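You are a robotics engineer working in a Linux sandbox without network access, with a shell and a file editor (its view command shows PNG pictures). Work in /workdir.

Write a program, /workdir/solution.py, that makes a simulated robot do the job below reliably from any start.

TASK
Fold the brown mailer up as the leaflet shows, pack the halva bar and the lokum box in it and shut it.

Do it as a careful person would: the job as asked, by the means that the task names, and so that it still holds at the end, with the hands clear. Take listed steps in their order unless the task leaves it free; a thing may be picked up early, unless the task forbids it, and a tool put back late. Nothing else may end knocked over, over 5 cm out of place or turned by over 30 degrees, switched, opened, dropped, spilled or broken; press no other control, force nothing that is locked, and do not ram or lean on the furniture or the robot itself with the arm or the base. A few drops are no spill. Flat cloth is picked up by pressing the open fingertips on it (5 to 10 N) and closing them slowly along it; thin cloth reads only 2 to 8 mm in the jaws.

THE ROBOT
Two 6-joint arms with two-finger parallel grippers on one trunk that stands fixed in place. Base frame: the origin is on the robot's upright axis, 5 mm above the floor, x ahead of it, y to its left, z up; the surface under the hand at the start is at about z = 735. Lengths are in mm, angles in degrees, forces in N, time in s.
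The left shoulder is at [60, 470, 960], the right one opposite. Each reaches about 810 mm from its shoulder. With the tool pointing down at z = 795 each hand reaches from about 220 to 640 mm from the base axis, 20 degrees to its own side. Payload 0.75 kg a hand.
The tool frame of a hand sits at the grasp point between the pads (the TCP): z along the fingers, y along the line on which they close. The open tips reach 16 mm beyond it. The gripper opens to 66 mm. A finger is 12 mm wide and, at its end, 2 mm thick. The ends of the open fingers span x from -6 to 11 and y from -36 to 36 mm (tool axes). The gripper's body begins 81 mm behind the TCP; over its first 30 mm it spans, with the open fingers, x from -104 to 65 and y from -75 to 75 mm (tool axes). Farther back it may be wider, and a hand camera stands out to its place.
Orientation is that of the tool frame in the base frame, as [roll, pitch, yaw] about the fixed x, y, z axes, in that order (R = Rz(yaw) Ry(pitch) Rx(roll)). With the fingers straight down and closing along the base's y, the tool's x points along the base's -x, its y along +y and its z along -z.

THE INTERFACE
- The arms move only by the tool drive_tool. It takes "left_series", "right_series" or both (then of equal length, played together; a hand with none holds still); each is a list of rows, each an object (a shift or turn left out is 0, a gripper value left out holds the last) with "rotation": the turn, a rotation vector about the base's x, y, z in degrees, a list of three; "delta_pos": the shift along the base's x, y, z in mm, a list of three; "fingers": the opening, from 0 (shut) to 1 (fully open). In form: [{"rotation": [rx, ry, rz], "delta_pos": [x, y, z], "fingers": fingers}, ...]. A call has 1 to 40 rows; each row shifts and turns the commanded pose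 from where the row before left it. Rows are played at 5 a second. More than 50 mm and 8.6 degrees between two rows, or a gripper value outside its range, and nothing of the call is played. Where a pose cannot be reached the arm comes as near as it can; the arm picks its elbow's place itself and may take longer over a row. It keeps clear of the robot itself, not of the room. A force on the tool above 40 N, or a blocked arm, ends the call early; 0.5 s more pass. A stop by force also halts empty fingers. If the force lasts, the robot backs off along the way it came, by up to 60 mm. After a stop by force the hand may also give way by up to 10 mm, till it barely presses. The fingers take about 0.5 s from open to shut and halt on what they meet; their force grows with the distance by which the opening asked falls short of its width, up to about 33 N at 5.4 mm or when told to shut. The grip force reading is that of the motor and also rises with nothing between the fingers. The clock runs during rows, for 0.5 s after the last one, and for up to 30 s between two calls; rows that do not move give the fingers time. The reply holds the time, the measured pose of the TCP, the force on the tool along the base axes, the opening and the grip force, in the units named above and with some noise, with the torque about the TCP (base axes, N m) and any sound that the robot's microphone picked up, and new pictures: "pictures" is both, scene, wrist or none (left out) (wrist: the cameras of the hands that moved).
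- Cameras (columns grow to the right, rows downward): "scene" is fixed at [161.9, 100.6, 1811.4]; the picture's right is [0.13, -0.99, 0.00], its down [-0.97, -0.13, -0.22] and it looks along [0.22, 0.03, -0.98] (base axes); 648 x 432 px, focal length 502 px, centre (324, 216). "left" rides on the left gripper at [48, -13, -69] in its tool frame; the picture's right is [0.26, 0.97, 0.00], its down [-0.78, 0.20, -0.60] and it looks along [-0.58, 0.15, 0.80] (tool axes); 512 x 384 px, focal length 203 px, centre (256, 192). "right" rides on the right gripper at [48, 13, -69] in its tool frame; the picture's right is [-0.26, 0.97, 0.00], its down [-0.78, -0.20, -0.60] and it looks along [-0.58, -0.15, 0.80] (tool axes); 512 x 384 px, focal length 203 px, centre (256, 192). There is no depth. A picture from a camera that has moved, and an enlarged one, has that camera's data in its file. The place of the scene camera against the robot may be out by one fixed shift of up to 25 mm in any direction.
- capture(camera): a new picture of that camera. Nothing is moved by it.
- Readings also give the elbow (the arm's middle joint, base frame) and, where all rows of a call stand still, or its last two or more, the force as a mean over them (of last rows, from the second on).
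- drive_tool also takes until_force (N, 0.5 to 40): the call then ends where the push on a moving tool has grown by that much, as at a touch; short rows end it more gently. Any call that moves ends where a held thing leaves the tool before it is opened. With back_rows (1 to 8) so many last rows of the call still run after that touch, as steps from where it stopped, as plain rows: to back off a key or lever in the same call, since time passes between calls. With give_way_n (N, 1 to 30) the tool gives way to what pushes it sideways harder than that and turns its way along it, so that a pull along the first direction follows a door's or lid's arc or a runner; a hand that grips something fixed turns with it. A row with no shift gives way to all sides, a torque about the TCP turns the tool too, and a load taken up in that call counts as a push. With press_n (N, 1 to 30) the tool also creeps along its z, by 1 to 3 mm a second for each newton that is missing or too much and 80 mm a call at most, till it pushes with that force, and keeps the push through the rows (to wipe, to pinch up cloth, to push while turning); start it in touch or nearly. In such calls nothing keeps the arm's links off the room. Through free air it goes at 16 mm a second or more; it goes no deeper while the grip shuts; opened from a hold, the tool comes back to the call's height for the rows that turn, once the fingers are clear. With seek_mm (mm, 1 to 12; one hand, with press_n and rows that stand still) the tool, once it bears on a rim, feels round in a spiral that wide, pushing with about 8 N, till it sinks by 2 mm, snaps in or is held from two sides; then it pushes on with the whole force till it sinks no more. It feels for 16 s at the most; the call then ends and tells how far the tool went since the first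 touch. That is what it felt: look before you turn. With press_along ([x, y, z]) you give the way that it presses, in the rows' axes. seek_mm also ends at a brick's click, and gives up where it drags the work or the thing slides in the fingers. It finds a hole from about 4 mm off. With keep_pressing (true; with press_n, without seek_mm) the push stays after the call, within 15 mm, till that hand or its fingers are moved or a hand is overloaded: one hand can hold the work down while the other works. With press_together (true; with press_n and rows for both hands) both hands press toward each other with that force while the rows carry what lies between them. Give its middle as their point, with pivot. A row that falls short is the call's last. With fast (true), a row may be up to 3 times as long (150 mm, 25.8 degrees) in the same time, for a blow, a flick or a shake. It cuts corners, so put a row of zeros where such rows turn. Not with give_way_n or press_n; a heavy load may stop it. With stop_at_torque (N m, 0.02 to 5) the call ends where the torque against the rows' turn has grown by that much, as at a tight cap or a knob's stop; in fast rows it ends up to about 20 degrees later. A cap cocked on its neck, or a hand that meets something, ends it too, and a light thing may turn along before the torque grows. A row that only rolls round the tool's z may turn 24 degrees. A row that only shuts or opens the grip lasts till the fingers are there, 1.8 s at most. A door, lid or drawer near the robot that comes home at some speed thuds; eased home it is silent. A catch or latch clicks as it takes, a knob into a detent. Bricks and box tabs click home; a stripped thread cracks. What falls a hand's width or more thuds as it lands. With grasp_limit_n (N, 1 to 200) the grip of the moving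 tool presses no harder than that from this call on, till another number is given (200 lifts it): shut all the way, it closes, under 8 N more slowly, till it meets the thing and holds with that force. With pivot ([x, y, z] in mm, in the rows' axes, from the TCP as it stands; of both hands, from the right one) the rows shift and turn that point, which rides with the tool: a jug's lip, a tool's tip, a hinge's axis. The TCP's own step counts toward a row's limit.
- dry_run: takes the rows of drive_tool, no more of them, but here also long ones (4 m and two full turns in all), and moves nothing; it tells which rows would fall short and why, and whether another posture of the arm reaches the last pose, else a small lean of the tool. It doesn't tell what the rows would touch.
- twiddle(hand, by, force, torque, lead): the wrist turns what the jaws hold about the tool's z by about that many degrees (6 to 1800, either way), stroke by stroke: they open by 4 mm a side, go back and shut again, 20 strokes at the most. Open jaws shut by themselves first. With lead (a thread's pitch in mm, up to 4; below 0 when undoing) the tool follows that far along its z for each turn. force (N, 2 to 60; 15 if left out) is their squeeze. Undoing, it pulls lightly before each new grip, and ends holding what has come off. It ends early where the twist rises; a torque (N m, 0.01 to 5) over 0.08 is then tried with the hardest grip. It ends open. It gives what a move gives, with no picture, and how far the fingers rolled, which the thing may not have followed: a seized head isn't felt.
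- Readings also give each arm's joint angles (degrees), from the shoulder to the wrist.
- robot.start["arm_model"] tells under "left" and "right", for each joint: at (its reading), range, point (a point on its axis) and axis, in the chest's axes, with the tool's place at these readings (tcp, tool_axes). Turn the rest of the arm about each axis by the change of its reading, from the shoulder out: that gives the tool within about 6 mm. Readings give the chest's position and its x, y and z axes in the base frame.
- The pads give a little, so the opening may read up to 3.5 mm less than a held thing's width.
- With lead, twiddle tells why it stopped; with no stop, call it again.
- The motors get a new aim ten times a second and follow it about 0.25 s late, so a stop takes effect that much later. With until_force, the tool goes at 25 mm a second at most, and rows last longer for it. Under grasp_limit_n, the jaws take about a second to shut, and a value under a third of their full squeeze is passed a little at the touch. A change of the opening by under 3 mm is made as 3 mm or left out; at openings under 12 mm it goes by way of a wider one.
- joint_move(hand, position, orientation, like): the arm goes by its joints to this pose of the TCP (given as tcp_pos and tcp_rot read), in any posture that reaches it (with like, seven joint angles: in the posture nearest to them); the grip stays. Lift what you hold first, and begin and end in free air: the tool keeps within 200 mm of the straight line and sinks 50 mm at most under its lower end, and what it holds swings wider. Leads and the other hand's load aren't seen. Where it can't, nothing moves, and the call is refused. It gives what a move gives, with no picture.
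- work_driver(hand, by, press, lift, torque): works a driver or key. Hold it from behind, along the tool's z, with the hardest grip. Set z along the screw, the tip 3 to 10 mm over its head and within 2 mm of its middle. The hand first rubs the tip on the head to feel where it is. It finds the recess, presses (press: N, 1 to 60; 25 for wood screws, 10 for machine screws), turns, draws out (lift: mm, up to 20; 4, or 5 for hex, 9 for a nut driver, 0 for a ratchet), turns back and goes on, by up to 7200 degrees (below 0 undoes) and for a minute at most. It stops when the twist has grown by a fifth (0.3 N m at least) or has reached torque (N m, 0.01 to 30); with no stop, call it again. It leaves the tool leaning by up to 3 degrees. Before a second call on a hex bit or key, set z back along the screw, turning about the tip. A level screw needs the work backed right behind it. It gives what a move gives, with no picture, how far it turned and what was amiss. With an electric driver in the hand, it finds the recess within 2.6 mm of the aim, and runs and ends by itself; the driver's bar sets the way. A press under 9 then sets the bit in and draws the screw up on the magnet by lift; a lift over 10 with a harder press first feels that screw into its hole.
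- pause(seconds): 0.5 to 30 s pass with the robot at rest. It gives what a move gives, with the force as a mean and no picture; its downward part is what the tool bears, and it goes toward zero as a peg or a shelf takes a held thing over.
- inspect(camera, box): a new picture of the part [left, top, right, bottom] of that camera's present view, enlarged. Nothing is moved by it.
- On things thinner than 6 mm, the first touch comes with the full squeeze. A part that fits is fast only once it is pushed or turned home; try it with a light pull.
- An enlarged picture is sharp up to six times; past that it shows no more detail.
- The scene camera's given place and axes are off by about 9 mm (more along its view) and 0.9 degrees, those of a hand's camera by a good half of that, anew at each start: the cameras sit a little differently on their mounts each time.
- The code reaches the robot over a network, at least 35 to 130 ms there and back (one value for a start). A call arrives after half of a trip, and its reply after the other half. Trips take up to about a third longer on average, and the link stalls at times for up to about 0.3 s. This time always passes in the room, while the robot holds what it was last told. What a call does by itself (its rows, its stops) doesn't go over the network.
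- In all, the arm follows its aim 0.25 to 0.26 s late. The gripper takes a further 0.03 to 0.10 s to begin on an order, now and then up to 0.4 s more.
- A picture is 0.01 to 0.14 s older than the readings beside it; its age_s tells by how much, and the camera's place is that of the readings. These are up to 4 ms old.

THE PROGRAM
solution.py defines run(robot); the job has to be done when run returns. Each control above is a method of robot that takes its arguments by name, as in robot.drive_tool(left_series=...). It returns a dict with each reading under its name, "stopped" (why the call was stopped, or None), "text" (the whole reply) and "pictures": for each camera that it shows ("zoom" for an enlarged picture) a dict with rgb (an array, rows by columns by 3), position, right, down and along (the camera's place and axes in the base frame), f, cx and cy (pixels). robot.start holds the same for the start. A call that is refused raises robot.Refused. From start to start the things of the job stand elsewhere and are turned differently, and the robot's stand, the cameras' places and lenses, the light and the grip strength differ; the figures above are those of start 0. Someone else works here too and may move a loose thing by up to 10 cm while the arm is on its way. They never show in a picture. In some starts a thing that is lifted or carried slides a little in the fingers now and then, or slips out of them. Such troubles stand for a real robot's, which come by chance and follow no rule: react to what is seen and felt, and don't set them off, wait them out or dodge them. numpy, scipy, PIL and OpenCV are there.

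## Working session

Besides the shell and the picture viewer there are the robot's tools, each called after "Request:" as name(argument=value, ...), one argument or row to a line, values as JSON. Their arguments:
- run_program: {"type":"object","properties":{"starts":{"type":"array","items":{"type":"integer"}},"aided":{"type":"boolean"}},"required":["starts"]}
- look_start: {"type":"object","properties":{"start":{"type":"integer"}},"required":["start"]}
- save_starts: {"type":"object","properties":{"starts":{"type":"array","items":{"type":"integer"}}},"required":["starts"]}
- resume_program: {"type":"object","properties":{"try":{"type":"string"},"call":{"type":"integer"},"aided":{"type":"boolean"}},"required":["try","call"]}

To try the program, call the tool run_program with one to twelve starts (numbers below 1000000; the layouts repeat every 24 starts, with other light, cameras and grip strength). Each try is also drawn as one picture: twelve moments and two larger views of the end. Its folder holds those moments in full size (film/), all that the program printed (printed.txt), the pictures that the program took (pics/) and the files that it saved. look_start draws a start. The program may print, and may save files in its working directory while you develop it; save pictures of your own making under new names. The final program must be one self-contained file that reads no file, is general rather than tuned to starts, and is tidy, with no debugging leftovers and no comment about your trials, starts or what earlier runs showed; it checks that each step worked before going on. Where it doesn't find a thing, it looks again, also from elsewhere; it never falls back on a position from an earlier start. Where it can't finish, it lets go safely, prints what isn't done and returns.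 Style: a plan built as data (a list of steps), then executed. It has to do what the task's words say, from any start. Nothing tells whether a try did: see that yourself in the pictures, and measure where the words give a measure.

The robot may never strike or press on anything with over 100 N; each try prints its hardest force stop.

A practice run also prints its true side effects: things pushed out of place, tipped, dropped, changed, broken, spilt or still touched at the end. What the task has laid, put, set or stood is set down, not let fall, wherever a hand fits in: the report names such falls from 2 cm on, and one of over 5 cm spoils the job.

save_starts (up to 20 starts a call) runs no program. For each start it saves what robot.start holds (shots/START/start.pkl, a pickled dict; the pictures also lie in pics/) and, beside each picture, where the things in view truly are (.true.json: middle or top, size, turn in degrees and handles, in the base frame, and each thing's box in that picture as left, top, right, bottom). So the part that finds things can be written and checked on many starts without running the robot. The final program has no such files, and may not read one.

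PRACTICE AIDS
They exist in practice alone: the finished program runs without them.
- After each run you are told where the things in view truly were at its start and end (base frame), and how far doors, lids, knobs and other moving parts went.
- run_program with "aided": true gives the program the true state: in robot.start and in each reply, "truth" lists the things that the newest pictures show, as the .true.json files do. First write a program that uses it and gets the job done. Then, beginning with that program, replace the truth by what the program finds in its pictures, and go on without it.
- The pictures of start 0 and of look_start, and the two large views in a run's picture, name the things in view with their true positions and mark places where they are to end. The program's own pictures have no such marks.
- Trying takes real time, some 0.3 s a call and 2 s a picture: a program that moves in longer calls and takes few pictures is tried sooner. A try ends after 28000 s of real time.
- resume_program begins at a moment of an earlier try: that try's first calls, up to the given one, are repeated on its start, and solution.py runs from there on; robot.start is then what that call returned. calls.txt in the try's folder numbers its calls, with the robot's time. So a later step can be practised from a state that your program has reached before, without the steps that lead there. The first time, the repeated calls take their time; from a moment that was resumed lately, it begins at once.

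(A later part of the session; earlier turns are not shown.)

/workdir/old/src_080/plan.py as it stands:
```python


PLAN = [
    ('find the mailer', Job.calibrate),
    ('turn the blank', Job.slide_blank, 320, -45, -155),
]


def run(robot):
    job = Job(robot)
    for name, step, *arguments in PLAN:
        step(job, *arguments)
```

```bash
cd /workdir && cat src/kin.py src/model.py src/arms.py
```

```text
"""Fold the brown mailer as the leaflet shows, pack the halva bar and the lokum box in it and shut it."""

import contextlib
import functools
import re
from typing import Callable, NamedTuple

import cv2
import numpy as np
from scipy.ndimage import map_coordinates
from scipy.optimize import least_squares
from scipy.spatial.transform import Rotation

# ---------------------------------------------------------------- geometry and kinematics

SIDE = {'left': -1.0, 'right': 1.0}
OTHER = {'left': 'right', 'right': 'left'}
UP = np.array([0.0, 0.0, 1.0])
UPPER_ARM, FOREARM, HAND = np.array([60.0, 0.0, 300.0]), 300.0, 200.0
TIP = np.array([3.0, 0.0, 16.0])
OPEN = 66.0
STIFFNESS = 1000 * np.array([82.0, 250.0, 240.0, 45.0, 80.0, 20.0])  # N mm per radian


def ry(a):
    c, s = np.cos(a), np.sin(a)
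    return np.array([[c, 0, s], [0, 1, 0], [-s, 0, c]])


def rz(a):
    c, s = np.cos(a), np.sin(a)
    return np.array([[c, -s, 0], [s, c, 0], [0, 0, 1]])


def turn(vector):
    return cv2.Rodrigues(np.asarray(vector, float))[0]


def heading(degrees):
    return np.array([np.cos(np.radians(degrees)), np.sin(np.radians(degrees)), 0.0])


def azimuth(vector):
    return np.degrees(np.arctan2(vector[1], vector[0]))


def wrap(degrees, about=0.0, period=360.0):
    return (degrees - about + period / 2) % period - period / 2 + about


def shoulder(side):
    return np.array([60.0, -470.0 * SIDE[side], 960.0])


def forward(side, q):
    """TCP and tool axes at the six joint angles q (radians)."""
    s = SIDE[side]
    upper = rz(s * q[0]) @ ry(q[1])
    fore = upper @ ry(q[2])
    R = fore @ rz(s * q[3]) @ ry(q[4]) @ rz(s * q[5])
    return shoulder(side) + upper @ UPPER_ARM + fore[:, 2] * FOREARM + R[:, 2] * HAND, R


def inverse(side, tcp, R, like):
    """Joint angles for a tool pose, in the wrist posture nearest to `like`."""
    s, upper, crook = SIDE[side], np.linalg.norm(UPPER_ARM), np.arctan2(UPPER_ARM[0], UPPER_ARM[2])
    w = tcp - R[:, 2] * HAND - shoulder(side)
    swing = np.arctan2(w[1], w[0])
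    bend = np.arccos(np.clip((w @ w - upper ** 2 - FOREARM ** 2) / (2 * upper * FOREARM), -1, 1))
    lean = (np.arctan2(np.hypot(w[0], w[1]), w[2])
            - np.arctan2(FOREARM * np.sin(bend), upper + FOREARM * np.cos(bend)))
    M = (rz(swing) @ ry(lean + bend)).T @ R
    a, b, c = np.arctan2(M[1, 2], M[0, 2]), np.arccos(np.clip(M[2, 2], -1, 1)), np.arctan2(M[2, 1], -M[2, 0])
    q = np.array([s * swing, lean - crook, bend + crook, s * a, b, s * c])
    flipped = np.r_[q[:3], q[3] - np.copysign(np.pi, q[3]), -b, q[5] - np.copysign(np.pi, q[5])]
    return min(q, flipped, key=lambda angles: np.abs(angles - like).sum())


def joint_loads(side, q, point, force):
    """The joint torques (N mm) with which the hand exerts this force at this point."""
    s = SIDE[side]
    upper = rz(s * q[0]) @ ry(q[1])
    fore = upper @ ry(q[2])
    hand = fore @ rz(s * q[3]) @ ry(q[4])
    elbow = shoulder(side) + upper @ UPPER_ARM
    axes = np.array([s * UP, upper[:, 1], upper[:, 1], s * fore[:, 2], hand[:, 1], s * hand[:, 2]])
    pivots = np.array([shoulder(side)] * 2 + [elbow] + [elbow + fore[:, 2] * FOREARM] * 3)
    return (axes * np.cross(point - pivots, force)).sum(1)


def sag(q):
    """How far the arm's own weight takes the joints past their commands."""
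    return np.radians([0.0, 0.6 + 0.9 * np.sin(q[1]), 0.45, 0.0, 0.0, 0.0])


def wrist(pose):
    tcp, R = tool_frame(pose)
    return tcp - R[:, 2] * HAND


def stretch(side, pose):
    """How far the wrist is from the shoulder; the arm is straight at 606."""
    return np.linalg.norm(wrist(pose) - shoulder(side))


# ---------------------------------------------------------------- the mailer
# Mailer frame: origin in the middle of the floor panel, x to the right, y toward the lid, z up.

CARD = 3.0


def mailer_panels():
    """Name -> (parent, point on the hinge, direction away from the parent, outline), all lying flat."""
    def both(half):
        return half + [(-x, y) for x, y in reversed(half)]

    corner = [(60 + 22 * np.cos(a), 267.5 + 22 * np.sin(a)) for a in np.radians([0, 22.5, 45, 67.5, 90])]
    panels = {
        'floor': (None, (0, 0), (0, 1), both([(98.2, -59), (98.2, 59)])),
        'front': ('floor', (0, -59), (0, -1), both([(11, -120), (95, -120), (95, -59)])
                  + [(-8, -112), (0, -109), (8, -112)]),
        'back': ('floor', (0, 59), (0, 1), both([(95, 59), (95, 120)])),
        'lid': ('back', (0, 120), (0, 1), both([(87, 120), (87, 234.5)])),
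        'flap': ('lid', (0, 234.5), (0, 1), both([(82, 234.5)] + corner)),
    }
    ear = [(95, 62.3), (146, 62.3), (149.5, 66), (149.5, 102), (126, 116.3), (95, 118.3)]
    wing = [(87, 122.5), (95, 124), (107, 129.5), (119, 141), (130, 155), (139, 171), (139, 209.5), (87, 228)]
    for side, s in SIDE.items():
        for name, parent, hinge, outline in (
                ('front ear', 'front', 95, [(x, -y) for x, y in reversed(ear)]),
                ('back ear', 'back', 95, ear),
                ('wing', 'lid', 87, wing),
                ('outer', 'floor', 98.2, [(98.2, -60.4), (159.2, -60.4), (159.2, 60.4), (98.2, 60.4)]),
                ('top', side + ' outer', 159.2, [(159.2, -60.4), (166.2, -56), (166.2, 56), (159.2, 60.4)]),
                ('inner', side + ' top', 166.2, [(166.2, -56), (224, -53), (224, 53), (166.2, 56)])):
            panels[f'{side} {name}'] = (parent, (s * hinge, 0), (s, 0), [(s * x, y) for x, y in outline][::int(s)])
    return panels


PANELS = mailer_panels()


def panel_frames(angles):
    """Name -> (R, t), which take a panel's flat points to where they are at these fold angles."""
    frames = {}
    for name, (parent, point, away, _) in PANELS.items():
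        R, t = frames.get(parent, (np.eye(3), np.zeros(3)))
        point = np.array([*point, 0.0])
        fold = turn(np.radians(angles.get(name, 0.0)) * np.array([away[1], -away[0], 0.0]))
        frames[name] = R @ fold, t + R @ (point - fold @ point)
    return frames


def on_panel(name, point, angles):
    """Where a panel's flat point is at these fold angles, and the panel's axes."""
    R, t = panel_frames(angles)[name]
    return R @ point + t, R


class Mailer:
    """Where the mailer lies (x, y, z of its floor's middle, azimuth of its x axis) and how far it is folded."""

    def __init__(self, place, angles=None):
        self.place = np.array(place, float)
        self.angles = dict(angles or {})

    def __getitem__(self, name):
        return self.angles.get(name, 0.0)

    def to_base(self, points):
        return np.asarray(points, float) @ rz(np.radians(self.place[3])).T + self.place[:3]

    def from_base(self, points):
        return (np.asarray(points, float) - self.place[:3]) @ rz(np.radians(self.place[3]))

    def frames(self):
        """Rotations and shifts of all panels, from lying flat to the base frame."""
        R, t = map(np.array, zip(*panel_frames(self.angles).values()))
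        return rz(np.radians(self.place[3])) @ R, self.to_base(t)

    def corners(self):
        R, t = self.frames()
        return np.concatenate([np.array(panel[3]) @ R[k, :, :2].T + t[k] for k, panel in enumerate(PANELS.values())])

    def half(self, side):
        """The mailer's frame, mirrored if need be so that this side of it counts as the right one."""
        return Frame(self.place[:3], rz(np.radians(self.place[3])) * [SIDE[side], 1, 1])


class Section:
    """The upright plane across a hinge of the blank, with coordinates (outward from the hinge, up).

    `camera` (+1 or -1) puts the hand's camera to the left or right of the outward direction. The plane lies
    `along` the hinge from its middle, and the hand leans that way by `tilt`.
    """

    def __init__(self, frame, name, camera, along=0.0, tilt=0.0):
        _, point, away, _ = PANELS[name]
        self.frame, self.camera = frame, camera
        self.axes = np.array([[*away, 0.0], UP])
        hinge = np.abs(np.cross(*self.axes))
        self.origin, self.tilt = np.array([*point, 0.0]) + along * hinge, tilt * hinge

    def pose(self, point, lean=0.0, gap=0.0, finger=0.0, force=(0, 0)):
        """The hand leans outward by `lean`; finger +1 is the outer one."""
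        return self.frame.pose(self.origin + point @ self.axes, (lean * self.axes[0] + self.tilt)[:2],
                               azimuth(self.axes[0]) + 90 * self.camera, gap, finger * self.camera, force @ self.axes)

    def of(self, point):
        return (self.frame.of(point) - self.origin) @ self.axes.T


def polar(radius, degrees):
    return radius * heading(degrees)[:2]


def crease(length, degrees):
    """The moment (N mm) that it takes to fold a fresh crease of this length that far."""
    return 0.036 * length * (0.35 * degrees + 0.65 * np.clip(degrees, -18, 18))


# ---------------------------------------------------------------- the arms

class Trouble(Exception):
    """A step did not go as planned."""


class Frame:
    """An upright frame for hand poses. Moves are written for one side; the mirrored frame serves the other."""

    def __init__(self, origin, axes):
        self.origin, self.axes = np.array(origin, float), axes

    def pose(self, point, lean=(0, 0), camera=180.0, gap=0.0, finger=0.0, force=(0, 0, 0)):
        """A fingertip at `point`, the hand leaning by so many degrees toward x and y, its camera on an azimuth.

        `finger` picks the tip that is meant: +1 or -1 along the tool's y, 0 for the middle between the two.
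        `force` is what that tip is to exert; the soft joints are commanded that much farther.
        """
        axes = self.axes
        return np.r_[self.origin + axes @ point, axes[:2, :2] @ lean, azimuth(axes @ heading(camera)), gap,
                     finger * np.sign(np.linalg.det(axes)), axes @ force]

    def beside(self, pose, by, gap=None):
        return shifted(pose, self.axes @ by, gap)

    def of(self, point):
        return (point - self.origin) @ self.axes


BASE = Frame((0, 0, 0), np.eye(3))
OWN = {side: Frame((0, 0, 0), np.diag([1.0, s, 1.0])) for side, s in SIDE.items()}


def shifted(pose, by=(0, 0, 0), gap=None, force=(0, 0, 0)):
    return np.r_[pose[:3] + by, pose[3:6], pose[6] if gap is None else gap, pose[7], force]


def leaning(lean):
    return turn(np.radians([-lean[1], lean[0], 0.0]))


def tool_frame(pose):
    R = leaning(pose[3:5]) @ rz(np.radians(pose[5])) @ np.diag([1.0, -1.0, -1.0])
    return pose[:3] - R @ (TIP + [0, pose[7] * pose[6] / 2, 0]), R


def shift_and_turn(before, after):
    return after[0] - before[0], np.degrees(Rotation.from_matrix(after[1] @ before[1].T).as_rotvec())


def within_roll(side, pose):
    """The same pose with its camera azimuth counted inside the wrist's range."""
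    pose = pose.copy()
    pose[5] = wrap(pose[5], azimuth(pose[:3] - shoulder(side)) + 180)
    return pose


def between(starts, paths, step):
    """Evenly spaced poses along the hands' paths, which pass their corners together."""
    poses = {side: [within_roll(side, starts[side])] for side in paths}
    for k in range(max(map(len, paths.values()), default=0)):
        goals = {side: within_roll(side, path[min(k, len(path) - 1)]) for side, path in paths.items()}
        legs = [goals[side] - poses[side][-1] for side in paths]
        count = 1 + int(max(max(np.linalg.norm(leg[:3]) / step, np.linalg.norm(leg[3:6]) / 6.5,
                                abs(leg[6]) / 23, np.linalg.norm(leg[8:]) / 4) for leg in legs))
        for side in paths:
            poses[side] += list(np.linspace(poses[side][-1], goals[side], count + 1)[1:])
    for row in poses.values():
        if step > 12:
            row[-1:-1] = [row[-2] + k * (row[-1] - row[-2]) for k in (0.5, 0.78, 0.93)]
    return poses


class Arms:
    """Moves the hands to true poses; the joints' zero errors are allowed for once they are known."""

    def __init__(self, robot):
        self.robot = robot
        self.reading = robot.start
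        self.zero = {side: np.zeros(6) for side in SIDE}
        self.aim = {side: self.where(side) for side in SIDE}
        self.command = {side: self.joints(side) for side in SIDE}
        self.lag = {side: np.zeros(6) for side in SIDE}
        self.sense = {side: np.zeros(6) for side in SIDE}
        self.clamped, self.clicks = {}, 0

    def joints(self, side, reading=None):
        return np.radians(np.delete((reading or self.reading)[side + '_joint angles'], 2))

    def read(self, side, reading=None):
        reading = reading or self.reading
        return (np.array(reading[side + '_tcp_pos']),
                Rotation.from_euler('xyz', reading[side + '_tcp_rot'], degrees=True).as_matrix())

    def tool(self, side, reading=None):
        """The true TCP and tool axes."""
        q, (tcp, R) = self.joints(side, reading), self.read(side, reading)
        (p0, R0), (p1, R1) = forward(side, q), forward(side, q + self.zero[side])
        return tcp + p1 - p0, R1 @ R0.T @ R

    def where(self, side, finger=0.0):
        tcp, R = self.tool(side)
        gap = self.reading[side + '_width']
        lean = np.degrees(np.arccos(np.clip(-R[2, 2], -1, 1))) * heading(azimuth(-R[:, 2]))[:2]
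        tip = tcp + R @ (TIP + [0, finger * gap / 2, 0])
        return within_roll(side, np.r_[tip, lean, azimuth(leaning(lean).T @ R[:, 0]), gap, finger, 0, 0, 0])

    def tip(self, side):
        return self.where(side, self.aim[side][7])[:3]

    def force(self, side):
        return np.array(self.reading[side + '_ft_force'])

    def commands(self, side, poses):
        """The joint commands that bring the hand to these poses, against their forces and the joints' friction."""
        q, found = inverse(side, *tool_frame(poses[0]), like=self.joints(side)), []
        for pose in poses:
            before, q = q, inverse(side, *tool_frame(pose), like=q)
            self.sense[side] = np.clip(self.sense[side] + np.degrees(q - before) / 0.25, -1, 1)
            found.append(q - self.zero[side] - sag(q) + self.lag[side] * self.sense[side]
                         + joint_loads(side, q, pose[:3], pose[8:]) / STIFFNESS)
        return np.array(found)

    def measure_lag(self):
        """Rock all joints to and fro to learn how far friction keeps each behind its command."""
        swing, reached = np.radians(2.5), {side: [] for side in SIDE}
        for way in (-1, 1, -1, 1):
            self.play({side: [np.r_[self.command[side] + way * swing * k / 5, OPEN] for k in range(1, 6)]
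                       for side in SIDE})
            for side in SIDE:
                self.sense[side] = np.full(6, way)
                reached[side].append(self.joints(side))
        for side in SIDE:
            self.lag[side] = np.clip(0.48 * (swing - np.abs(np.diff(reached[side], axis=0)).mean(0)), 0, 0.02)

    def move(self, paths, step=35.0):
        """Lead unloaded hands through their poses, from where they are."""
        for side, path in paths.items():
            self.aim[side] = shifted(self.where(side, np.atleast_2d(path)[0, 7]), gap=self.aim[side][6])
            self.command[side] = self.commands(side, [self.aim[side]])[0]
        self.push(paths, step)

    def push(self, paths, step=35.0):
        """Lead the hands through their poses, going on from the last command whatever they bear."""
        rows = {}
        for side, poses in between(self.aim, {side: np.atleast_2d(paths[side]) for side in paths}, step).items():
            rows[side] = [np.r_[q, self.clamped.get(side, pose[6])]
                          for q, pose in zip(self.commands(side, poses), poses)][1:]
            self.aim[side] = poses[-1]
        self.play(rows)

    def play(self, rows, **options):
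        """Play rows of six joint commands and a jaw opening."""
        done, count = 0, max(map(len, rows.values()), default=0)
        while done < count:
            series, owners = {side: [] for side in rows}, []
            while done < count and len(owners) < 36:
                steps = {side: shift_and_turn(forward(side, self.command[side]), forward(side, rows[side][done]))
                         for side in rows}
                parts = 1 + int(max(max(np.linalg.norm(shift) / 49, np.linalg.norm(rotation) / 8.5)
                                    for shift, rotation in steps.values()))
                for side, (shift, rotation) in steps.items():
                    series[side] += parts * [{'delta_pos': (shift / parts).tolist(),
                                              'rotation': (rotation / parts).tolist(),
                                              'fingers': float(np.clip(rows[side][done][6] / OPEN, 0, 1))}]
                    self.command[side] = rows[side][done][:6]
                done += 1
                owners += parts * [done]
            try:
                self.reading = self.robot.drive_tool(**{side + '_series': series[side] for side in rows}, **options)
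            except self.robot.Refused as refusal:
                raise Trouble(str(refusal)) from refusal
            self.clicks += ''.join(re.findall('heard:.*', self.reading['text'])).count('click')
            stop = self.reading['stopped'] or ''
            if stop or 'out of reach' in self.reading['text']:
                for side in rows:
                    self.command[side] = self.joints(side)
                brushed = re.search(r'row (\d+) \((\w+) hand\): the held thing left', stop)
                if brushed and brushed[2] not in self.clamped:
                    done = owners[min(int(brushed[1]), len(owners)) - 1]
                    continue
                for side in rows:
                    self.aim[side] = self.where(side, self.aim[side][7])
                raise Trouble(stop or 'an arm could not reach its pose')

    def settle(self, paths, within=2.5):
        """Move through free air, stopping just short of the end to take out what the joints have left over."""
        ends, early = {}, {}
        for side, (*path, end) in paths.items():
            back = within_roll(side, path[-1]) - within_roll(side, end)
            ends[side], early[side] = end, [*path, end + back * min(1, 14 / np.linalg.norm(back[:3]))]
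        self.move(early)
        for _ in range(3):
            self.move(ends, step=6)
            ends = {side: end for side, end in ends.items() if np.linalg.norm(self.tip(side) - end[:3]) > within}
            if not ends:
                break

    def clamp(self, side, force, opening=0.0):
        """Close the jaws toward an opening with this force and keep them so; tells the gap that is left."""
        self.clamped[side] = opening
        self.play({side: [np.r_[self.command[side], opening]] * 3}, grasp_limit_n=force)
        return self.reading[side + '_width']

    def grip_card(self, side, layers=1):
        """Clamp card by its faces."""
        self.aim[side][6] = self.clamp(side, 33)
        if abs(self.aim[side][6] + 0.8 - layers * CARD) > 0.7 + 0.6 * layers:
            raise Trouble('the jaws have not got the card')

    def release(self, side, gap):
        self.clamped.pop(side, None)
        self.play({side: [np.r_[self.command[side], gap]] * 2})
        tcp, R = tool_frame(self.aim[side])
        self.aim[side] = np.r_[tcp + R @ (TIP + [0, self.aim[side][7] * gap / 2, 0]), self.aim[side][3:6], gap,
                               self.aim[side][7:]]

    def wait(self, seconds):
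        self.reading = self.robot.pause(seconds=seconds)
```

```bash
cd /workdir && cat src/see.py src/track.py src/plan.py
```

```text
# ---------------------------------------------------------------- pictures
# Colours are (log red/green, log green/blue), counted from the colour of the table.

CARD_COLOUR = np.array([0.16, 0.24])
SWEETS = {'halva bar': ((110, 45, 18), (-0.31, 0.49)), 'lokum box': ((100, 48, 19), (0.45, -0.16))}


class View:
    """A picture with its camera: `axes` holds the picture's right, down and along as columns."""

    def __init__(self, name, picture, reading):
        self.name, self.reading = name, reading
        self.rgb = np.asarray(picture['rgb'])
        self.focal, self.centre = picture['f'], np.array([picture['cx'], picture['cy']]) - 0.5
        self.position = np.array(picture['position'], float)
        self.axes = np.column_stack([picture['right'], picture['down'], picture['along']])
        self.size = np.array(self.rgb.shape[1::-1])
        log = np.log(cv2.GaussianBlur(self.rgb.astype(np.float32), (0, 0), 0.7) + 2)
        self.colour, self.light = log[..., :2] - log[..., 1:], np.exp(log[..., 1])

    def balance(self, white):
        self.colour = self.colour - white[:2].astype(np.float32)
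        self.light = self.light / np.float32(white[2])

    def project(self, points):
        d = (points - self.position) @ self.axes
        return self.focal * d[..., :2] / np.maximum(d[..., 2:], 1.0) + self.centre

    def onto(self, pixels, height):
        """The points at this height that lie behind these pixels."""
        rays = np.c_[(pixels - self.centre) / self.focal, np.ones(len(pixels))] @ self.axes.T
        return self.position + rays * (height - self.position[2]) / rays[:, 2:]

    def shows(self, pixels, margin=2):
        return ((pixels >= margin) & (pixels < self.size - 1 - margin)).all(-1)

    def brown(self):
        """About 1 on card and 0 on the table."""
        return np.clip((self.colour / CARD_COLOUR).min(-1), -0.2, 1.1).astype(np.float32)


def sample(image, pixels):
    return map_coordinates(image, [pixels[..., 1], pixels[..., 0]], order=1)


def table_white(views, height):
    """Colour and brightness of the table, which is the brightest large thing in front of the robot."""
    grid = np.stack(np.meshgrid(np.arange(240, 570, 5), np.arange(-480, 480, 5), [height]), -1).reshape(-1, 3)
    seen = []
    for view in views:
        pixels = view.project(grid)
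        columns, rows = pixels[view.shows(pixels)].astype(int).T
        seen.append(np.c_[view.colour[rows, columns], view.light[rows, columns]])
    seen = np.concatenate(seen)
    seen = seen[seen[:, 2] < 245]
    return np.median(seen[seen[:, 2] >= np.percentile(seen[:, 2], 75)], axis=0)


def find_steps(image, pixels, normals, reach, usable=None):
    """Along each normal, the place where the image falls most within `reach` pixels, and that fall."""
    along = np.arange(-reach - 4, reach + 4.1, 0.5)
    line = pixels[:, None] + along[None, :, None] * normals[:, None]
    kernel = np.linspace(4, -4, 17) * np.exp(-np.linspace(4, -4, 17) ** 2 / 6)
    fall = np.lib.stride_tricks.sliding_window_view(sample(image, line), 17, 1) @ kernel / kernel[:8].sum()
    if usable is not None:
        fine = sample(usable, line) > 0.9
        fall *= fine[:, :-16] & fine[:, 14:-2] & fine[:, 16:]
    k, best = np.arange(len(pixels)), fall[:, 1:-1].argmax(1) + 1
    before, top, after = fall[k, best - 1], fall[k, best], fall[k, best + 1]
    shift = along[best + 8] + 0.25 * np.clip((after - before) / np.maximum(2 * top - before - after, 1e-6), -1, 1)
    return pixels + shift[:, None] * normals, top * (top >= np.maximum(before, after))


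def picture_normals(view, points, tangents, outward):
    """Pixels of edge points, and the edges' unit normals in the picture on the side of `outward`."""
    pixels = view.project(points)
    normals = (view.project(points + 0.1 * tangents) - pixels)[:, ::-1] * [1, -1]
    normals /= np.linalg.norm(normals, axis=1, keepdims=True) + 1e-9
    return pixels, normals * np.sign(((view.project(points + 0.1 * outward) - pixels) * normals).sum(1))[:, None]


def blank_outline():
    """Points on the outline of the flat blank, with their outward normals."""
    outlines = [np.array(panel[3], np.float32) for panel in PANELS.values()]
    found = []
    for outline in outlines:
        for a, b in zip(outline, np.roll(outline, -1, 0)):
            length = np.linalg.norm(b - a)
            normal, count = np.array([b[1] - a[1], a[0] - b[0]]) / length, max(1, int(length / 4))
            for point in a + (b - a) * (np.arange(count)[:, None] + 0.5) / count:
                if all(cv2.pointPolygonTest(other, (point + d * normal).tolist(), False) < 0
                       for other in outlines for d in (1, 6)):
                    found.append([*point, 0, *normal, 0])
    found = np.array(found)
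    tabs = (np.abs(found[:, 0]) > 223) & (np.abs(np.abs(found[:, 1]) - 31) < 13)
    return found[~tabs, :3], found[~tabs, 3:]


def finger_outline():
    """Points, tangents and outward directions on the outline that the open fingers show to their camera."""
    found = []
    for s in (-1, 1):
        for corner, tangent, outward, lengths in (
                ((8.48, s * 34.52, 15.64), (0.21, s * 0.42, -1), (1, 0, 0), np.arange(3, 36, 3)),
                ((-1.46, s * 33, 15.64), (-0.33, s * 0.09, -1), (-1, 0, 0), np.arange(3, 36, 3)),
                ((3.5, s * 33, 15.64), (1, 0, 0), (0, 0, 1), (-2.5, -1, 0, 1, 2.5))):
            found += [np.r_[np.add(corner, np.multiply(tangent, d)), tangent, outward] for d in lengths]
    return np.hsplit(np.array(found), 3)


BLANK, FINGERS = blank_outline(), finger_outline()


def find_blank(view, height):
    """The flat blank's rough place in a picture from above, and the share of its shape that matches."""
    cell, low = 4.0, np.array([-160.0, -660.0])
    grid = np.stack(np.meshgrid(low[0] + cell * np.arange(270), low[1] + cell * np.arange(330), [height],
                                indexing='ij'), -1)[:, :, 0]
    evidence = sample(np.clip(2 * view.brown() - 1, -1, 1) * (view.light > 0.33), view.project(grid))
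    best = (-np.inf, None)
    for yaw in range(-270, 90, 3):
        shape = np.zeros((161, 161), np.uint8)
        for *_, outline in PANELS.values():
            corners = np.array(outline) @ rz(np.radians(yaw))[:2, :2].T / cell + 80
            cv2.fillPoly(shape, [np.round(corners[:, ::-1] * 16).astype(np.int32)], 1, shift=4)
        shape = 2 * shape.astype(np.float32) - cv2.dilate(shape, np.ones((11, 11), np.uint8))
        _, score, _, at = cv2.minMaxLoc(cv2.matchTemplate(evidence, shape / np.abs(shape).sum(), cv2.TM_CCORR))
        if score > best[0]:
            best = score, Mailer([*(low + cell * (np.array(at[::-1]) + 80)), height, yaw])
    return best[::-1]


def blank_edges(view, mailer, reach):
    """Points of the flat blank's outline, where the picture shows them, and the outline's normals there."""
    points, outward = BLANK
    R = rz(np.radians(mailer.place[3]))
    facing = ((mailer.from_base(view.position) - points) * outward).sum(1) > 0
    points = points + np.where(facing, -CARD / 2, CARD / 2)[:, None] * UP
    pixels, normals = picture_normals(view, mailer.to_base(points), np.cross(UP, outward) @ R.T, outward @ R.T)
    found, fall = find_steps(view.brown(), pixels, normals, reach, (view.light > 0.28).astype(np.float32))
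    return points[fall > 0.45], found[fall > 0.45], normals[fall > 0.45]


def sweet_mask(view, name):
    colour = np.array(SWEETS[name][1])
    share = view.colour @ colour / (colour @ colour)
    stray = np.abs(view.colour @ [colour[1], -colour[0]]) / (colour @ colour)
    mask = ((share > 0.45) & (stray < 0.55 * share) & (view.light > 0.13)).astype(np.uint8)
    return cv2.morphologyEx(mask, cv2.MORPH_CLOSE, np.ones((5, 5), np.uint8))


def sweet_points(name, place, height, margin=0.0):
    """A grid of points over the ground plan of a sweet, grown by a margin."""
    half = np.array(SWEETS[name][0]) / 2 + margin
    grid = np.array([(x, y, 0) for x in np.linspace(-1, 1, 9) for y in np.linspace(-1, 1, 5)])
    return grid * half @ rz(np.radians(place[2])).T + (*place[:2], height)


def shows_sweet(view, name, place, table):
    """Whether a sweet's colour shows all round the rim of its top, if it lies at this place."""
    pixels = view.project(sweet_points(name, place, table + SWEETS[name][0][2], -4))
    near = cv2.dilate(sweet_mask(view, name), np.ones((15, 15), np.uint8))
    return sample(near, pixels[view.shows(pixels)]).mean() > 0.85


def bare_table(views, name):
    """A test of whether points all show nothing but the table, or this sweet, in one of these pictures."""
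    masks = [((np.linalg.norm(view.colour, axis=-1) < 0.12) & (view.light > 0.45))
             | cv2.dilate(sweet_mask(view, name), np.ones((9, 9), np.uint8)) for view in views]
    return lambda points: np.max([sample(mask, view.project(points)) for mask, view in zip(masks, views)], 0).all()


def find_sweet(view, name, table):
    """(x, y, azimuth of the long side) of a sweet that lies at this height, or None if it isn't seen whole."""
    size, mask = np.array(SWEETS[name][0]), sweet_mask(view, name)
    corners = np.array([(x, y, z) for x in (-0.5, 0.5) for y in (-0.5, 0.5) for z in (0, 1)]) * size
    for contour in sorted(cv2.findContours(mask, cv2.RETR_EXTERNAL, cv2.CHAIN_APPROX_NONE)[0],
                          key=cv2.contourArea, reverse=True)[:6]:
        if cv2.contourArea(contour) < 60:
            break
        hull = cv2.convexHull(contour)[:, 0].astype(float)
        (x, y), (a, b), yaw = cv2.minAreaRect(view.onto(hull, table + size[2])[:, :2].astype(np.float32))
        if not (150 < x < 750 and abs(y) < 750 and 0.5 < a * b / size[0] / size[1] < 2.5):
            continue
        ways = np.array([heading(angle)[:2] for angle in range(0, 360, 10)]).T
        scale = (np.array([x, y, table]) - view.position) @ view.axes[:, 2] / view.focal

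        def misfit(place):
            drawn = view.project(corners @ rz(np.radians(place[2])).T + [place[0], place[1], table])
            return ((drawn @ ways).max(0) - (hull @ ways).max(0) - 0.5) * scale

        fit = least_squares(misfit, [x, y, yaw + (90 if b > a else 0)], loss='soft_l1')
        if np.sqrt(np.mean(fit.fun ** 2)) < 2.5 + scale:
            return fit.x
    return None


class Eyes:
    """Takes pictures and knows, once calibrated, where the cameras truly are."""

    def __init__(self, robot, arms):
        self.robot, self.arms = robot, arms
        scene = View('scene', robot.capture(camera='scene')['pictures']['scene'], None)
        self.scene, self.given = scene, (scene.position, scene.axes)
        self.error = {name: np.zeros(6) for name in ('scene', *SIDE)}
        self.white = {}

    def mount(self, side):
        """A hand camera's place and axes in the tool frame."""
        s, error = SIDE[side], self.error[side]
        axes = Rotation.from_euler('xyz', [-36.7, 0, 90 + 14.8 * s], degrees=True).as_matrix()
        return np.array([48, 12.6 * s, -68.5]) + error[:3], turn(np.radians(error[3:])) @ axes

    def locate(self, view):
        if view.name == 'scene':
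            error = self.error['scene']
            view.position, view.axes = self.given[0] + error[:3], turn(np.radians(error[3:])) @ self.given[1]
        else:
            (tcp, R), (position, axes) = self.arms.tool(view.name, view.reading), self.mount(view.name)
            view.position, view.axes = tcp + R @ position, R @ axes
        return view

    def take(self, name, about=None, radius=300.0):
        """A new picture; for the scene camera, `about` a point enlarges the part around it."""
        if about is None:
            picture = self.robot.capture(camera=name)['pictures'][name]
        else:
            whole = self.locate(self.scene)
            half = min(whole.focal * radius / np.linalg.norm(about - whole.position) / whole.size[1], 0.5) * whole.size
            middle = np.clip(whole.project(about), half, whole.size - half)
            box = np.r_[middle - half, middle + half].astype(int).tolist()
            picture = self.robot.inspect(camera=name, box=box)['pictures']['zoom']
        view = self.locate(View(name, picture, self.arms.reading))
        if name in self.white:
            view.balance(self.white[name])
        return view

    def find_fingers(self, side, views):
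        """Place a hand camera against its own open fingers, which stay dark in all its pictures."""
        dark = -np.log(np.percentile([view.light for view in views], 75, axis=0))
        view = views[0]

        def drawn(error):
            self.error[side] = error
            view.position, view.axes = self.mount(side)
            return picture_normals(view, *FINGERS)

        def contrast(error):
            pixels, normals = drawn(error)
            return np.sum((sample(dark, pixels - 6 * normals) - sample(dark, pixels + 6 * normals))
                          * view.shows(pixels, 7))

        span = np.arange(-15, 16, 3.0)
        error = max((np.array([x, y, z, 0, 0, 0]) for x in span for y in span for z in span), key=contrast)
        for reach in (8, 4, 3):
            pixels, normals = drawn(error)
            found, fall = find_steps(-np.exp(-dark), pixels, normals, reach)
            use = (fall > 0.15) & view.shows(pixels, reach + 4)
            error = least_squares(lambda e: np.r_[((drawn(e)[0] - found) * normals).sum(1)[use], e[3:] / 0.5],
                                  error, loss='soft_l1').x
        drawn(error)
        return FINGERS[0][use], found[use], normals[use]

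    def calibrate(self, views, height):
        """Fit the joints' zeros, the cameras' places and the flat blank's place to pictures of the blank."""
        for name in self.error:
            same = [view for view in views if view.name == name]
            if name not in self.white:
                self.white[name] = table_white(same, height)
                for view in same:
                    view.balance(self.white[name])
        mailer, match = find_blank(views[0], height)
        if match < 0.4:
            raise Trouble('the flat mailer is not to be seen')
        fingers = {side: self.find_fingers(side, [view for view in views if view.name == side]) for side in SIDE}
        lens = next(view for view in views if view.name != 'scene')
        edges = [self.match_blank(self.locate(view), mailer) for view in views]
        spread = np.r_[[2, 0.6, 0.6, 4, 2, 3] * 2, [8, 8, 8, 0.4, 0.4, 0.4] * 2, [15, 15, 15, 0.8, 0.8, 0.8]]

        def misfit(x):
            self.arms.zero = dict(zip(SIDE, np.radians(x[:12]).reshape(2, 6)))
            self.error = dict(zip((*SIDE, 'scene'), x[12:30].reshape(3, 6)))
            mailer.place = x[30:]
            parts = [x[:30] / spread]
            for side, (points, found, normals) in fingers.items():
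                lens.position, lens.axes = self.mount(side)
                parts.append(((lens.project(points) - found) * normals).sum(1) * 2)
            for view, (points, found, normals) in zip(views, edges):
                parts.append(((self.locate(view).project(mailer.to_base(points)) - found) * normals).sum(1) / 3)
            return parts

        x = np.r_[np.degrees(np.r_[self.arms.zero['left'], self.arms.zero['right']]),
                  self.error['left'], self.error['right'], self.error['scene'], mailer.place]
        for reach, softness in ((10, 3.0), (5, 1.0), (4, 1.0)):
            x = least_squares(lambda x: np.concatenate(misfit(x)), x, loss='cauchy', f_scale=softness,
                              x_scale=np.r_[spread, 10, 10, 10, 1], max_nfev=25).x
            left = [3 * np.median(np.abs(part)) if len(part) > 30 else np.inf for part in misfit(x)[3:]]
            edges = [blank_edges(self.locate(view), mailer, reach) for view in views]
        if np.sum(np.array(left) < 1.0) < len(views) - 2:
            raise Trouble('the pictures of the mailer do not agree')
        return mailer

    @staticmethod
    def match_blank(view, mailer):
        """The blank's edges in a picture whose camera is only roughly known."""
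        position, axes, x = view.position, view.axes, np.zeros(6)
        for reach in (40, 30, 20, 12, 6):
            points, found, normals = blank_edges(view, mailer, reach)

            def misfit(x):
                view.position, view.axes = position + 30 * x[:3], turn(0.1 * x[3:]) @ axes
                return np.r_[((view.project(mailer.to_base(points)) - found) * normals).sum(1), x * reach / 2]

            x = least_squares(misfit, x, loss='cauchy', f_scale=reach / 5, max_nfev=15).x
            misfit(x)
        return blank_edges(view, mailer, 4)


def track(mailer, views, expected):
    return mailer


# ---------------------------------------------------------------- the plan

class Step(NamedTuple):
    """`folds` gives, for the hinges that the step works on, the least, the usual and the greatest angle after it."""
    name: str
    action: Callable
    arguments: tuple = ()
    folds: dict = {}
    tries: int = 3


def ears(side):
    return {'front': (65, 81, 100), 'back': (50, 65, 100),
            side + ' front ear': (72, 88, 110), side + ' back ear': (72, 85, 110)}


def side_wall(side):
    return {side + ' outer': (82, 90, 98), side + ' top': (60, 82, 105), side + ' inner': (75, 98, 120)}


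PLAN = [
    Step('find the mailer', Job.calibrate),
    Step('make room beside the halva bar', Job.set_aside, ('halva bar',), tries=5),
    Step('make room beside the lokum box', Job.set_aside, ('lokum box',), tries=5),
    Step('turn the blank sideways', Job.slide_blank),
    Step('lift the edge of the front wall', Job.pinch_up, ('front', 1, 61), {'front': (22, 27, 100)}, 7),
    Step('lift the edge of the flap', Job.pinch_up, ('flap', -1, 55), {'flap': (22, 27, 60)}, 7),
    Step('fold up the front wall', Job.fold_front_wall, (), {'front': (75, 86, 100)}),
    Step('raise the back wall', Job.raise_back_wall, (), {'back': (40, 51, 100), 'flap': (-25, -3, 45)}),
    Step('fold up the back wall', Job.fold_back_wall, (), {'back': (62, 70, 100)}),
    Step('fold in the left ears', Job.fold_ears, ('left',), ears('left')),
    Step('fold in the right ears', Job.fold_ears, ('right',), ears('right')),
    Step('fold up the right outer wall', Job.raise_side_wall, ('right',), {'right outer': (30, 42, 70)}),
    Step('fold up the left outer wall', Job.raise_side_wall, ('left',), {'left outer': (30, 42, 70)}),
    Step('lock the left inner wall', Job.close_side_wall, ('left',), side_wall('left')),
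    Step('lock the right inner wall', Job.close_side_wall, ('right',), side_wall('right')),
    Step('press the side walls home', Job.press_ridges, (), {**side_wall('left'), **side_wall('right')}),
    Step('pack the halva bar', Job.pack, ('halva bar', 0), tries=6),
    Step('pack the lokum box', Job.pack, ('lokum box', 18), tries=6),
    Step('fold in the right wing', Job.fold_wing, ('right',), {'right wing': (82, 91, 115)}),
    Step('fold in the left wing', Job.fold_wing, ('left',), {'left wing': (82, 91, 115)}),
    Step('fold the flap', Job.fold_flap, ('right',), {'lid': (15, 32, 55), 'flap': (45, 56, 90)}),
    Step('shut the lid', Job.shut_lid, ('left',), {'lid': (86, 91, 100), 'flap': (80, 88, 105)}),
]


def carry_out(job, step):
    """Try a step until the pictures show that it has worked."""
    expected = {name: usual for name, (_, usual, _) in step.folds.items()}
    for _ in range(step.tries):
        try:
            step.action(job, *step.arguments)
            job.look(expected)
            if all(least <= job.mailer[name] <= most for name, (least, _, most) in step.folds.items()):
                return True
        except Trouble as trouble:
            print(f'{step.name}: {trouble}')
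            job.let_go()
            job.look(expected)
    return False


def run(robot):
    job = Job(robot)
    for number, step in enumerate(PLAN):
        if not carry_out(job, step):
            print('Not done:', '; '.join(step.name for step in PLAN[number:]))
            return
    print('The mailer is folded, packed and shut.')
```

```bash
cd /workdir && sed -n 1,330p src/job.py
```

```text
# ---------------------------------------------------------------- the job

ROUGH_TABLE = 737.0
TABLE, FLOOR = -CARD / 2, CARD / 2  # heights in the mailer's frame
SETTING_TIME = 9.0  # a fold that is held this long springs back least

# Where the mailer is worked on: x, y and azimuth, written for a lid that points toward the right hand.
LIFTING, FOLDING, RAISING, FACING = (350, -60, -162), (345, 165, -172), (345, -30, -172), (352, 0, -90)


def sliding_paths(stages):
    """Fingertip paths on two small panels that take the blank through as many of these stages as can be."""
    spots = [(s * x, y, FLOOR) for s in (-1, 1) for x, y in ((120, -88), (135, 0), (195, 0), (120, 88), (112, 190))]
    tracks = [np.array([stage.to_base(spot) for stage in stages]) for spot in spots]

    def poses(side, track):
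        ways = np.gradient(track, axis=0)
        ways /= np.linalg.norm(ways, axis=1, keepdims=True) + 0.2
        return [BASE.pose(point, polar(15, -100 * SIDE[side]), force=3.6 * way - 8 * UP)
                for point, way in zip(track, ways)]

    room = {side: [np.minimum([570 - stretch(side, pose) for pose in poses(side, track)], track[:, 0] - 255)
                   for track in tracks] for side in SIDE}
    choices = []
    for i, left in enumerate(tracks):
        for j, right in enumerate(tracks):
            margin = np.minimum.accumulate(np.min([room['left'][i], room['right'][j], (left - right)[:, 1] - 170], 0))
            count = int((margin > 0).sum())
            choices.append((count, margin[count - 1], i, j))
    count, _, i, j = max(choices)
    if count < 2:
        raise Trouble('the blank is out of reach')
    return {'left': poses('left', tracks[i][:count]), 'right': poses('right', tracks[j][:count])}


class WallGrip:
    """A hand's hold on the faces of the front wall, and the place to which it has brought the mailer."""

    def __init__(self, side, place, along, tilt, radius):
        self.side, self.place, self.along, self.tilt, self.radius = side, place, along, tilt, radius

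    def pose(self, angle, place=None, out=0.0, gap=CARD, force=(0, 0), lift=0.0):
        """A `lift` tips the mailer about the foot of its back wall."""
        half = Mailer(self.place if place is None else place).half(self.side)
        return Section(half, 'front', -1, self.along, self.tilt).pose(
            polar(self.radius + out, angle) + (-lift ** 2 / 236, lift), 90 - angle, gap, 0, force)


class SweetGrip:
    """How the nearer hand takes a sweet across its width: upright if it can, else leaning toward its shoulder.

    The hand's camera is turned inward, which keeps the long bracket opposite it away from the mailer.
    """

    def __init__(self, place, table):
        self.side = 'left' if place[1] > 0 else 'right'
        middle, s = np.array([*place[:2], table]), SIDE[self.side]
        ahead = azimuth(middle - shoulder(self.side))
        self.frame = Frame(middle, rz(np.radians(ahead + s * max(wrap(s * (place[2] - ahead), 94, 180), 16))))
        toward = azimuth(self.frame.of(shoulder(self.side)))
        for amount in range(41):
            self.lean = np.clip(polar(amount, toward), (-25, -10), (25, 10))
            if stretch(self.side, self.pose(0)) < 568:
                break

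    def pose(self, height, gap=OPEN, shift=0.0):
        point = (shift, 0, 7 + 0.2 * abs(self.lean[1])) + height * leaning(self.lean)[:, 2]
        return self.frame.pose(point, self.lean, 0, gap)


class Job:
    def __init__(self, robot):
        self.arms = Arms(robot)
        self.eyes = Eyes(robot, self.arms)
        self.mailer = Mailer((340, 0, ROUGH_TABLE, -90))
        self.lid_hand = None
        self.grip = None
        self.sweets, self.carried = {}, None

    @property
    def table(self):
        return self.mailer.place[2] + TABLE

    def station(self, x, y, yaw, side=None):
        s = SIDE[side or self.lid_hand]
        return np.array([x, s * y, self.mailer.place[2], s * (yaw + 90) - 90])

    def is_at(self, place, distance, angle):
        off = self.mailer.place - place
        return np.linalg.norm(off[:2]) < distance and abs(off[3]) < angle

    # ------------------------------------------------------------ looking

    def middle(self):
        corners = self.mailer.corners()
        return (corners.min(0) + corners.max(0)) / 2

    def stand_back(self, *sides):
        """Bring free hands to where their cameras see the mailer from both sides."""
        y = np.clip(self.middle()[1], -130, 130)
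        posts = {side: OWN[side].pose((335, SIDE[side] * y - 255, self.table + 185), (0, -35), -105, OPEN)
                 for side in sides or SIDE if side not in self.arms.clamped}
        self.arms.move({side: [post] * 2 for side, post in posts.items()
                        if np.abs(self.arms.aim[side] - within_roll(side, post)).max() > 20}, 45)

    def overview(self, middle, radius):
        """The scene camera's picture of a part of the table; a free hand that is in its way steps aside for it."""
        arms, sight = self.arms, self.eyes.scene.position - middle
        posts = {side: arms.aim[side] for side in SIDE if side not in arms.clamped
                 and np.linalg.norm(np.cross(wrist(arms.aim[side]) - middle, sight)) < 170 * np.linalg.norm(sight)}
        arms.move({side: OWN[side].pose((380, -570, self.table + 150), (0, -15), -105, OPEN) for side in posts}, 45)
        view = self.eyes.take('scene', middle, radius)
        arms.move({side: [post] * 2 for side, post in posts.items()}, 45)
        return view

    def calibrate(self):
        """Look at the flat blank from several sides to learn where the hands and the cameras truly are."""
        arms, eyes = self.arms, self.eyes
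        rest = {side: OWN[side].pose((330, -300, 900), (0, -10), 240, OPEN) for side in SIDE}
        arms.move(rest, 45)
        arms.measure_lag()
        views = [self.overview(np.array([360, 0, ROUGH_TABLE]), 300)]
        for side in SIDE:
            for point, lean, toward, camera in (((330, -150, 880), 0, 0, 250), ((290, -60, 840), 40, -80, 180),
                                                ((300, -20, 860), 0, 0, 160), ((360, -60, 860), 25, 170, 215),
                                                ((420, -120, 870), 0, 0, 330), ((380, -130, 840), 25, -45, 290)):
                arms.move({side: [OWN[side].pose(point, polar(lean, toward), camera, OPEN)] * 3}, 45)
                views.append(eyes.take(side))
            arms.move({side: rest[side]}, 45)
        self.mailer = eyes.calibrate(views, ROUGH_TABLE)
        self.lid_hand = 'right' if self.mailer.place[3] < -90 else 'left'

    def look(self, expected=()):
        """Find the mailer's place and folds anew; `expected` names hinges that should have moved, and to where."""
        self.stand_back()
        middle = self.middle()
        radius = 60 + (np.abs(self.mailer.corners() - middle)[:, :2] / (1, 1.4)).max()
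        views = [self.overview(middle, radius), *map(self.eyes.take, SIDE)]
        self.mailer = track(self.mailer, views, dict(expected))

    # ------------------------------------------------------------ the sweets

    def survey(self, side):
        """Pictures of one hand's half of the table."""
        for x, y, camera in ((330, -380, 195), (470, -330, 195), (420, -470, 140), (400, -230, 260)):
            self.arms.move({side: [OWN[side].pose((x, y, self.table + 250), (0, 0), camera, OPEN)] * 2}, 45)
            yield self.eyes.take(side)

    def seek(self, name):
        """Search for a sweet from above, then with the hands' cameras."""
        def views():
            yield self.eyes.take('scene')
            for side in sorted(SIDE, key=lambda side: SIDE[side] * self.sweets.get(name, (0, 0))[1]):
                yield from self.survey(side)
                self.stand_back()

        for view in views():
            place = find_sweet(view, name, self.table)
            if place is not None:
                self.stand_back()
                return place
        raise Trouble(f'the {name} is nowhere to be seen')

    def hover(self, name):
        """Bring a hand over a sweet, following it until the hand's camera finds it right below."""
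        place = self.sweets.get(name)
        for _ in range(5):
            self.sweets[name] = self.seek(name) if place is None else place
            grip = SweetGrip(self.sweets[name], self.table)
            self.arms.move({grip.side: [grip.pose(z, OPEN, 15) for z in (150, 95, 95)]})
            place = find_sweet(self.eyes.take(grip.side), name, self.table)
            if place is not None and np.linalg.norm((place - self.sweets[name])[:2]) < 25:
                self.sweets[name] = place
                return SweetGrip(place, self.table)
        raise Trouble(f'the {name} is not where it was seen')

    def pick_up(self, name):
        arms, grip = self.arms, self.hover(name)
        side = grip.side
        arms.settle({side: [grip.pose(55), grip.pose(23)]})
        if not shows_sweet(self.eyes.take(side), name, self.sweets[name], self.table):
            raise Trouble(f'the {name} has been moved')
        arms.push({side: grip.pose(0)})
        arms.aim[side][6] = arms.clamp(side, 4)
        if abs(arms.aim[side][6] - SWEETS[name][0][1]) > 6:
            raise Trouble(f'the jaws have not got the {name}')
        self.carried = grip
        return grip, arms.aim[side][6]

    def folding_ground(self):
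        """Outlines of the parts of the table that the blank and the hand at its flap will sweep."""
        lifting, folding, raising = (self.station(*place) for place in (LIFTING, FOLDING, RAISING))
        shapes = [Mailer(place, {'front': front}).corners()
                  for start, end, front in ((self.mailer.place, lifting, 0), (raising, folding, 75))
                  for place in np.linspace(start, end, 7)]
        half = Mailer(raising).half(self.lid_hand)
        shapes.append(np.array([half.pose((x, y, 0))[:3] for x in (10, 60) for y in (280, 400)]))
        return [cv2.convexHull(shape[:, :2].astype(np.float32)) for shape in shapes]

    def set_aside(self, name):
        """Move a sweet that lies in the way of the folding to a bare part of the table."""
        arms, ground = self.arms, self.folding_ground()

        def is_clear(place, margin):
            return abs(SweetGrip(place, self.table).lean[0]) < 8 and all(
                cv2.pointPolygonTest(shape, point[:2].tolist(), True) < -margin
                for point in sweet_points(name, place, self.table) for shape in ground)

        side = self.hover(name).side
        if not is_clear(self.sweets[name], 22):
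            start, is_bare = self.sweets[name], bare_table(list(self.survey(side)), name)
            spots = [np.array([x, -SIDE[side] * y, yaw])
                     for x in range(290, 540, 15) for y in range(250, 580, 15) for yaw in (0, 45, 90, 135)]
            spots.sort(key=lambda spot: np.linalg.norm((spot - start)[:2]))
            spot = next((spot for margin in (45, 25, 5) for spot in spots if is_clear(spot, 32)
                         and is_bare(sweet_points(name, spot, self.table, margin))), None)
            if spot is None:
                raise Trouble(f'there is no room to set the {name} aside')
            (grip, width), goal = self.pick_up(name), SweetGrip(spot, self.table)
            goal.lean = grip.lean * (1, 0)
            arms.push({side: [grip.pose(20, width), goal.pose(20, width)]})
            self.sweets[name] = spot
            arms.push({side: goal.pose(-0.5, width)}, 8)
            arms.release(side, OPEN)
            arms.push({side: goal.pose(60)})
            self.hover(name)
            if not is_clear(self.sweets[name], 15):
                raise Trouble(f'the {name} still lies in the way')
        self.stand_back()

    def is_packed(self, name, side, level):
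        """Look into the box for a sweet that lies on this level."""
        half = self.mailer.half(side)
        self.arms.move({side: [half.pose((-15, -30, 120), (0, -3), 180, OPEN)] * 2})
        place = find_sweet(self.eyes.take(side), name, self.mailer.place[2] + level)
        self.arms.move({side: half.pose((190, -35, 150), (15, -3), 180, OPEN)})
        return place is not None and (np.abs(self.mailer.from_base(sweet_points(name, place, 0))[:, :2])
                                      < (84, 52)).all()

    def pack(self, name, level):
        """Lay a sweet in the middle of the box, at this height over its floor."""
        self.face_robot()
        arms, (grip, width) = self.arms, self.pick_up(name)
        side, half = grip.side, self.mailer.half(grip.side)

        def over(x, y, z, gap=width):
            return half.pose((x, y, z), (-grip.lean[0], -3), 180, gap)

        arms.push({side: [grip.pose(15, width), over(*half.of(grip.pose(15)[:3])), over(190, -25, 22),
                          over(175, -25, 88), over(0, -20, 88)]})
        arms.settle({side: [over(0, -16, 88), over(0, -7, 76)]})
        arms.push({side: over(0, -7, FLOOR + level + 7.5)}, 15)
        arms.release(side, width + 7)
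        arms.push({side: [over(0, -8, 70, width + 7), over(0, -30, 110, width + 7)]})
        if not self.is_packed(name, side, FLOOR + level):
            raise Trouble(f'the {name} is not seen in the box')

    # ------------------------------------------------------------ the front and back walls

    def slide_blank(self):
        """Slide and turn the flat blank under one fingertip of each hand, till each hand has one end of it."""
        goal = self.station(*LIFTING)
        for _ in range(8):
            if self.is_at(goal, 12, 5):
                return
            paths = sliding_paths([Mailer(place) for place in np.linspace(self.mailer.place, goal, 11)])
            self.arms.settle({side: [shifted(path[0], 50 * UP), shifted(path[0], 5 * UP)]
                              for side, path in paths.items()}, 4)
            self.arms.push({side: [shifted(path[0]), shifted(path[0], force=-8 * UP), *path,
                                   shifted(path[-1], force=-8 * UP), shifted(path[-1]), shifted(path[-1], 40 * UP)]
                            for side, path in paths.items()}, 12)
            self.look()
        raise Trouble('the blank does not slide into place')

    def pinch_up(self, name, camera, length):
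        """Bend a flat panel up: pinch it between its edge and its crease, and lean the hand over the crease."""
        arms, side, angle = self.arms, self.lid_hand, max(self.mailer[name], 0)
        section = Section(self.mailer.half(side), name, camera, 35)
        edge = polar(length, angle)[0]
        gap = min(OPEN, edge + 7)
        arms.settle({side: [section.pose((edge + 4, z), 2.6, gap, 1) for z in (90, TABLE + 5)]})
        arms.push({side: [section.pose((edge + 4, TABLE), 2.6, gap, 1),
                          section.pose((edge + 3, TABLE), 2.6, gap, 1, (0, -14))]})
        gap = arms.clamp(side, 20, edge - 6)
        pivot = section.of(arms.where(side, -arms.aim[side][7])[:3])

        def leant(lean, gap=gap, press=14, up=0):
            return section.pose(pivot + (0, up + polar(2, -lean)[1]), lean, gap, -1, (0, -press))

        arms.aim[side] = leant(2.6)
        with contextlib.suppress(Trouble):
            arms.push({side: [leant(lean) for lean in (1, -1, -6, -20, angle - 55)]})
            arms.push({side: leant(angle - 35)})
        arms.release(side, OPEN)
        arms.push({side: [leant(angle - 30, OPEN, 0), leant(angle - 20, OPEN, 0, 12), leant(0, OPEN, 0, 90)]})

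    def take_front_wall(self, side, along=-35, tilt=10, radius=38):
        if self.grip is None:
            grip, angle = WallGrip(side, self.mailer.place, along, tilt, radius), max(self.mailer['front'], 36)
            self.arms.settle({side: [shifted(grip.pose(angle, out=52, gap=44), 60 * UP),
                                     grip.pose(angle, out=42, gap=44), grip.pose(angle, gap=30)]})
            self.arms.grip_card(side)
            self.grip = grip
        return self.grip

    def leave_front_wall(self, angle):
        grip, self.grip = self.grip, None
        self.arms.release(grip.side, 32)
        self.arms.move({grip.side: grip.pose(angle, out=125, gap=32)})

    def fold_front_wall(self):
        """Fold the front wall far over, so that it springs back upright, and keep hold of it."""
        arms, grip = self.arms, self.take_front_wall(OTHER[self.lid_hand])
        start, folding, raising = grip.place, self.station(*FOLDING), self.station(*RAISING)
        arms.push({grip.side: [
            grip.pose(max(angle, self.mailer['front']), start + share * (folding - start), force=(0, -press))
            for share, angle, press in ((0, 45, 2), (0.25, 60, 3), (0.5, 75, 3), (0.75, 90, 4), (1, 105, 4),
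                                        (1, 120, 4), (1, 140, 5), (1, 149, 6))]})
        arms.wait(SETTING_TIME)
        arms.push({grip.side: [grip.pose(angle, folding + share * (raising - folding), force=(0, -press))
                               for share, angle, press in ((0, 120, 3), (0.2, 100, 2), (0.5, 88, 1), (1, 86, 0))]})
        self.mailer.place = grip.place = raising

    def carry(self, side, goal):
        """Slide the mailer to a place by its front wall, and keep hold of that."""
        grip = self.take_front_wall(side)
        if np.abs(goal - grip.place).max() > 1:
            self.arms.push({grip.side: [grip.pose(88, place) for place in np.linspace(grip.place, goal, 6)]})
```

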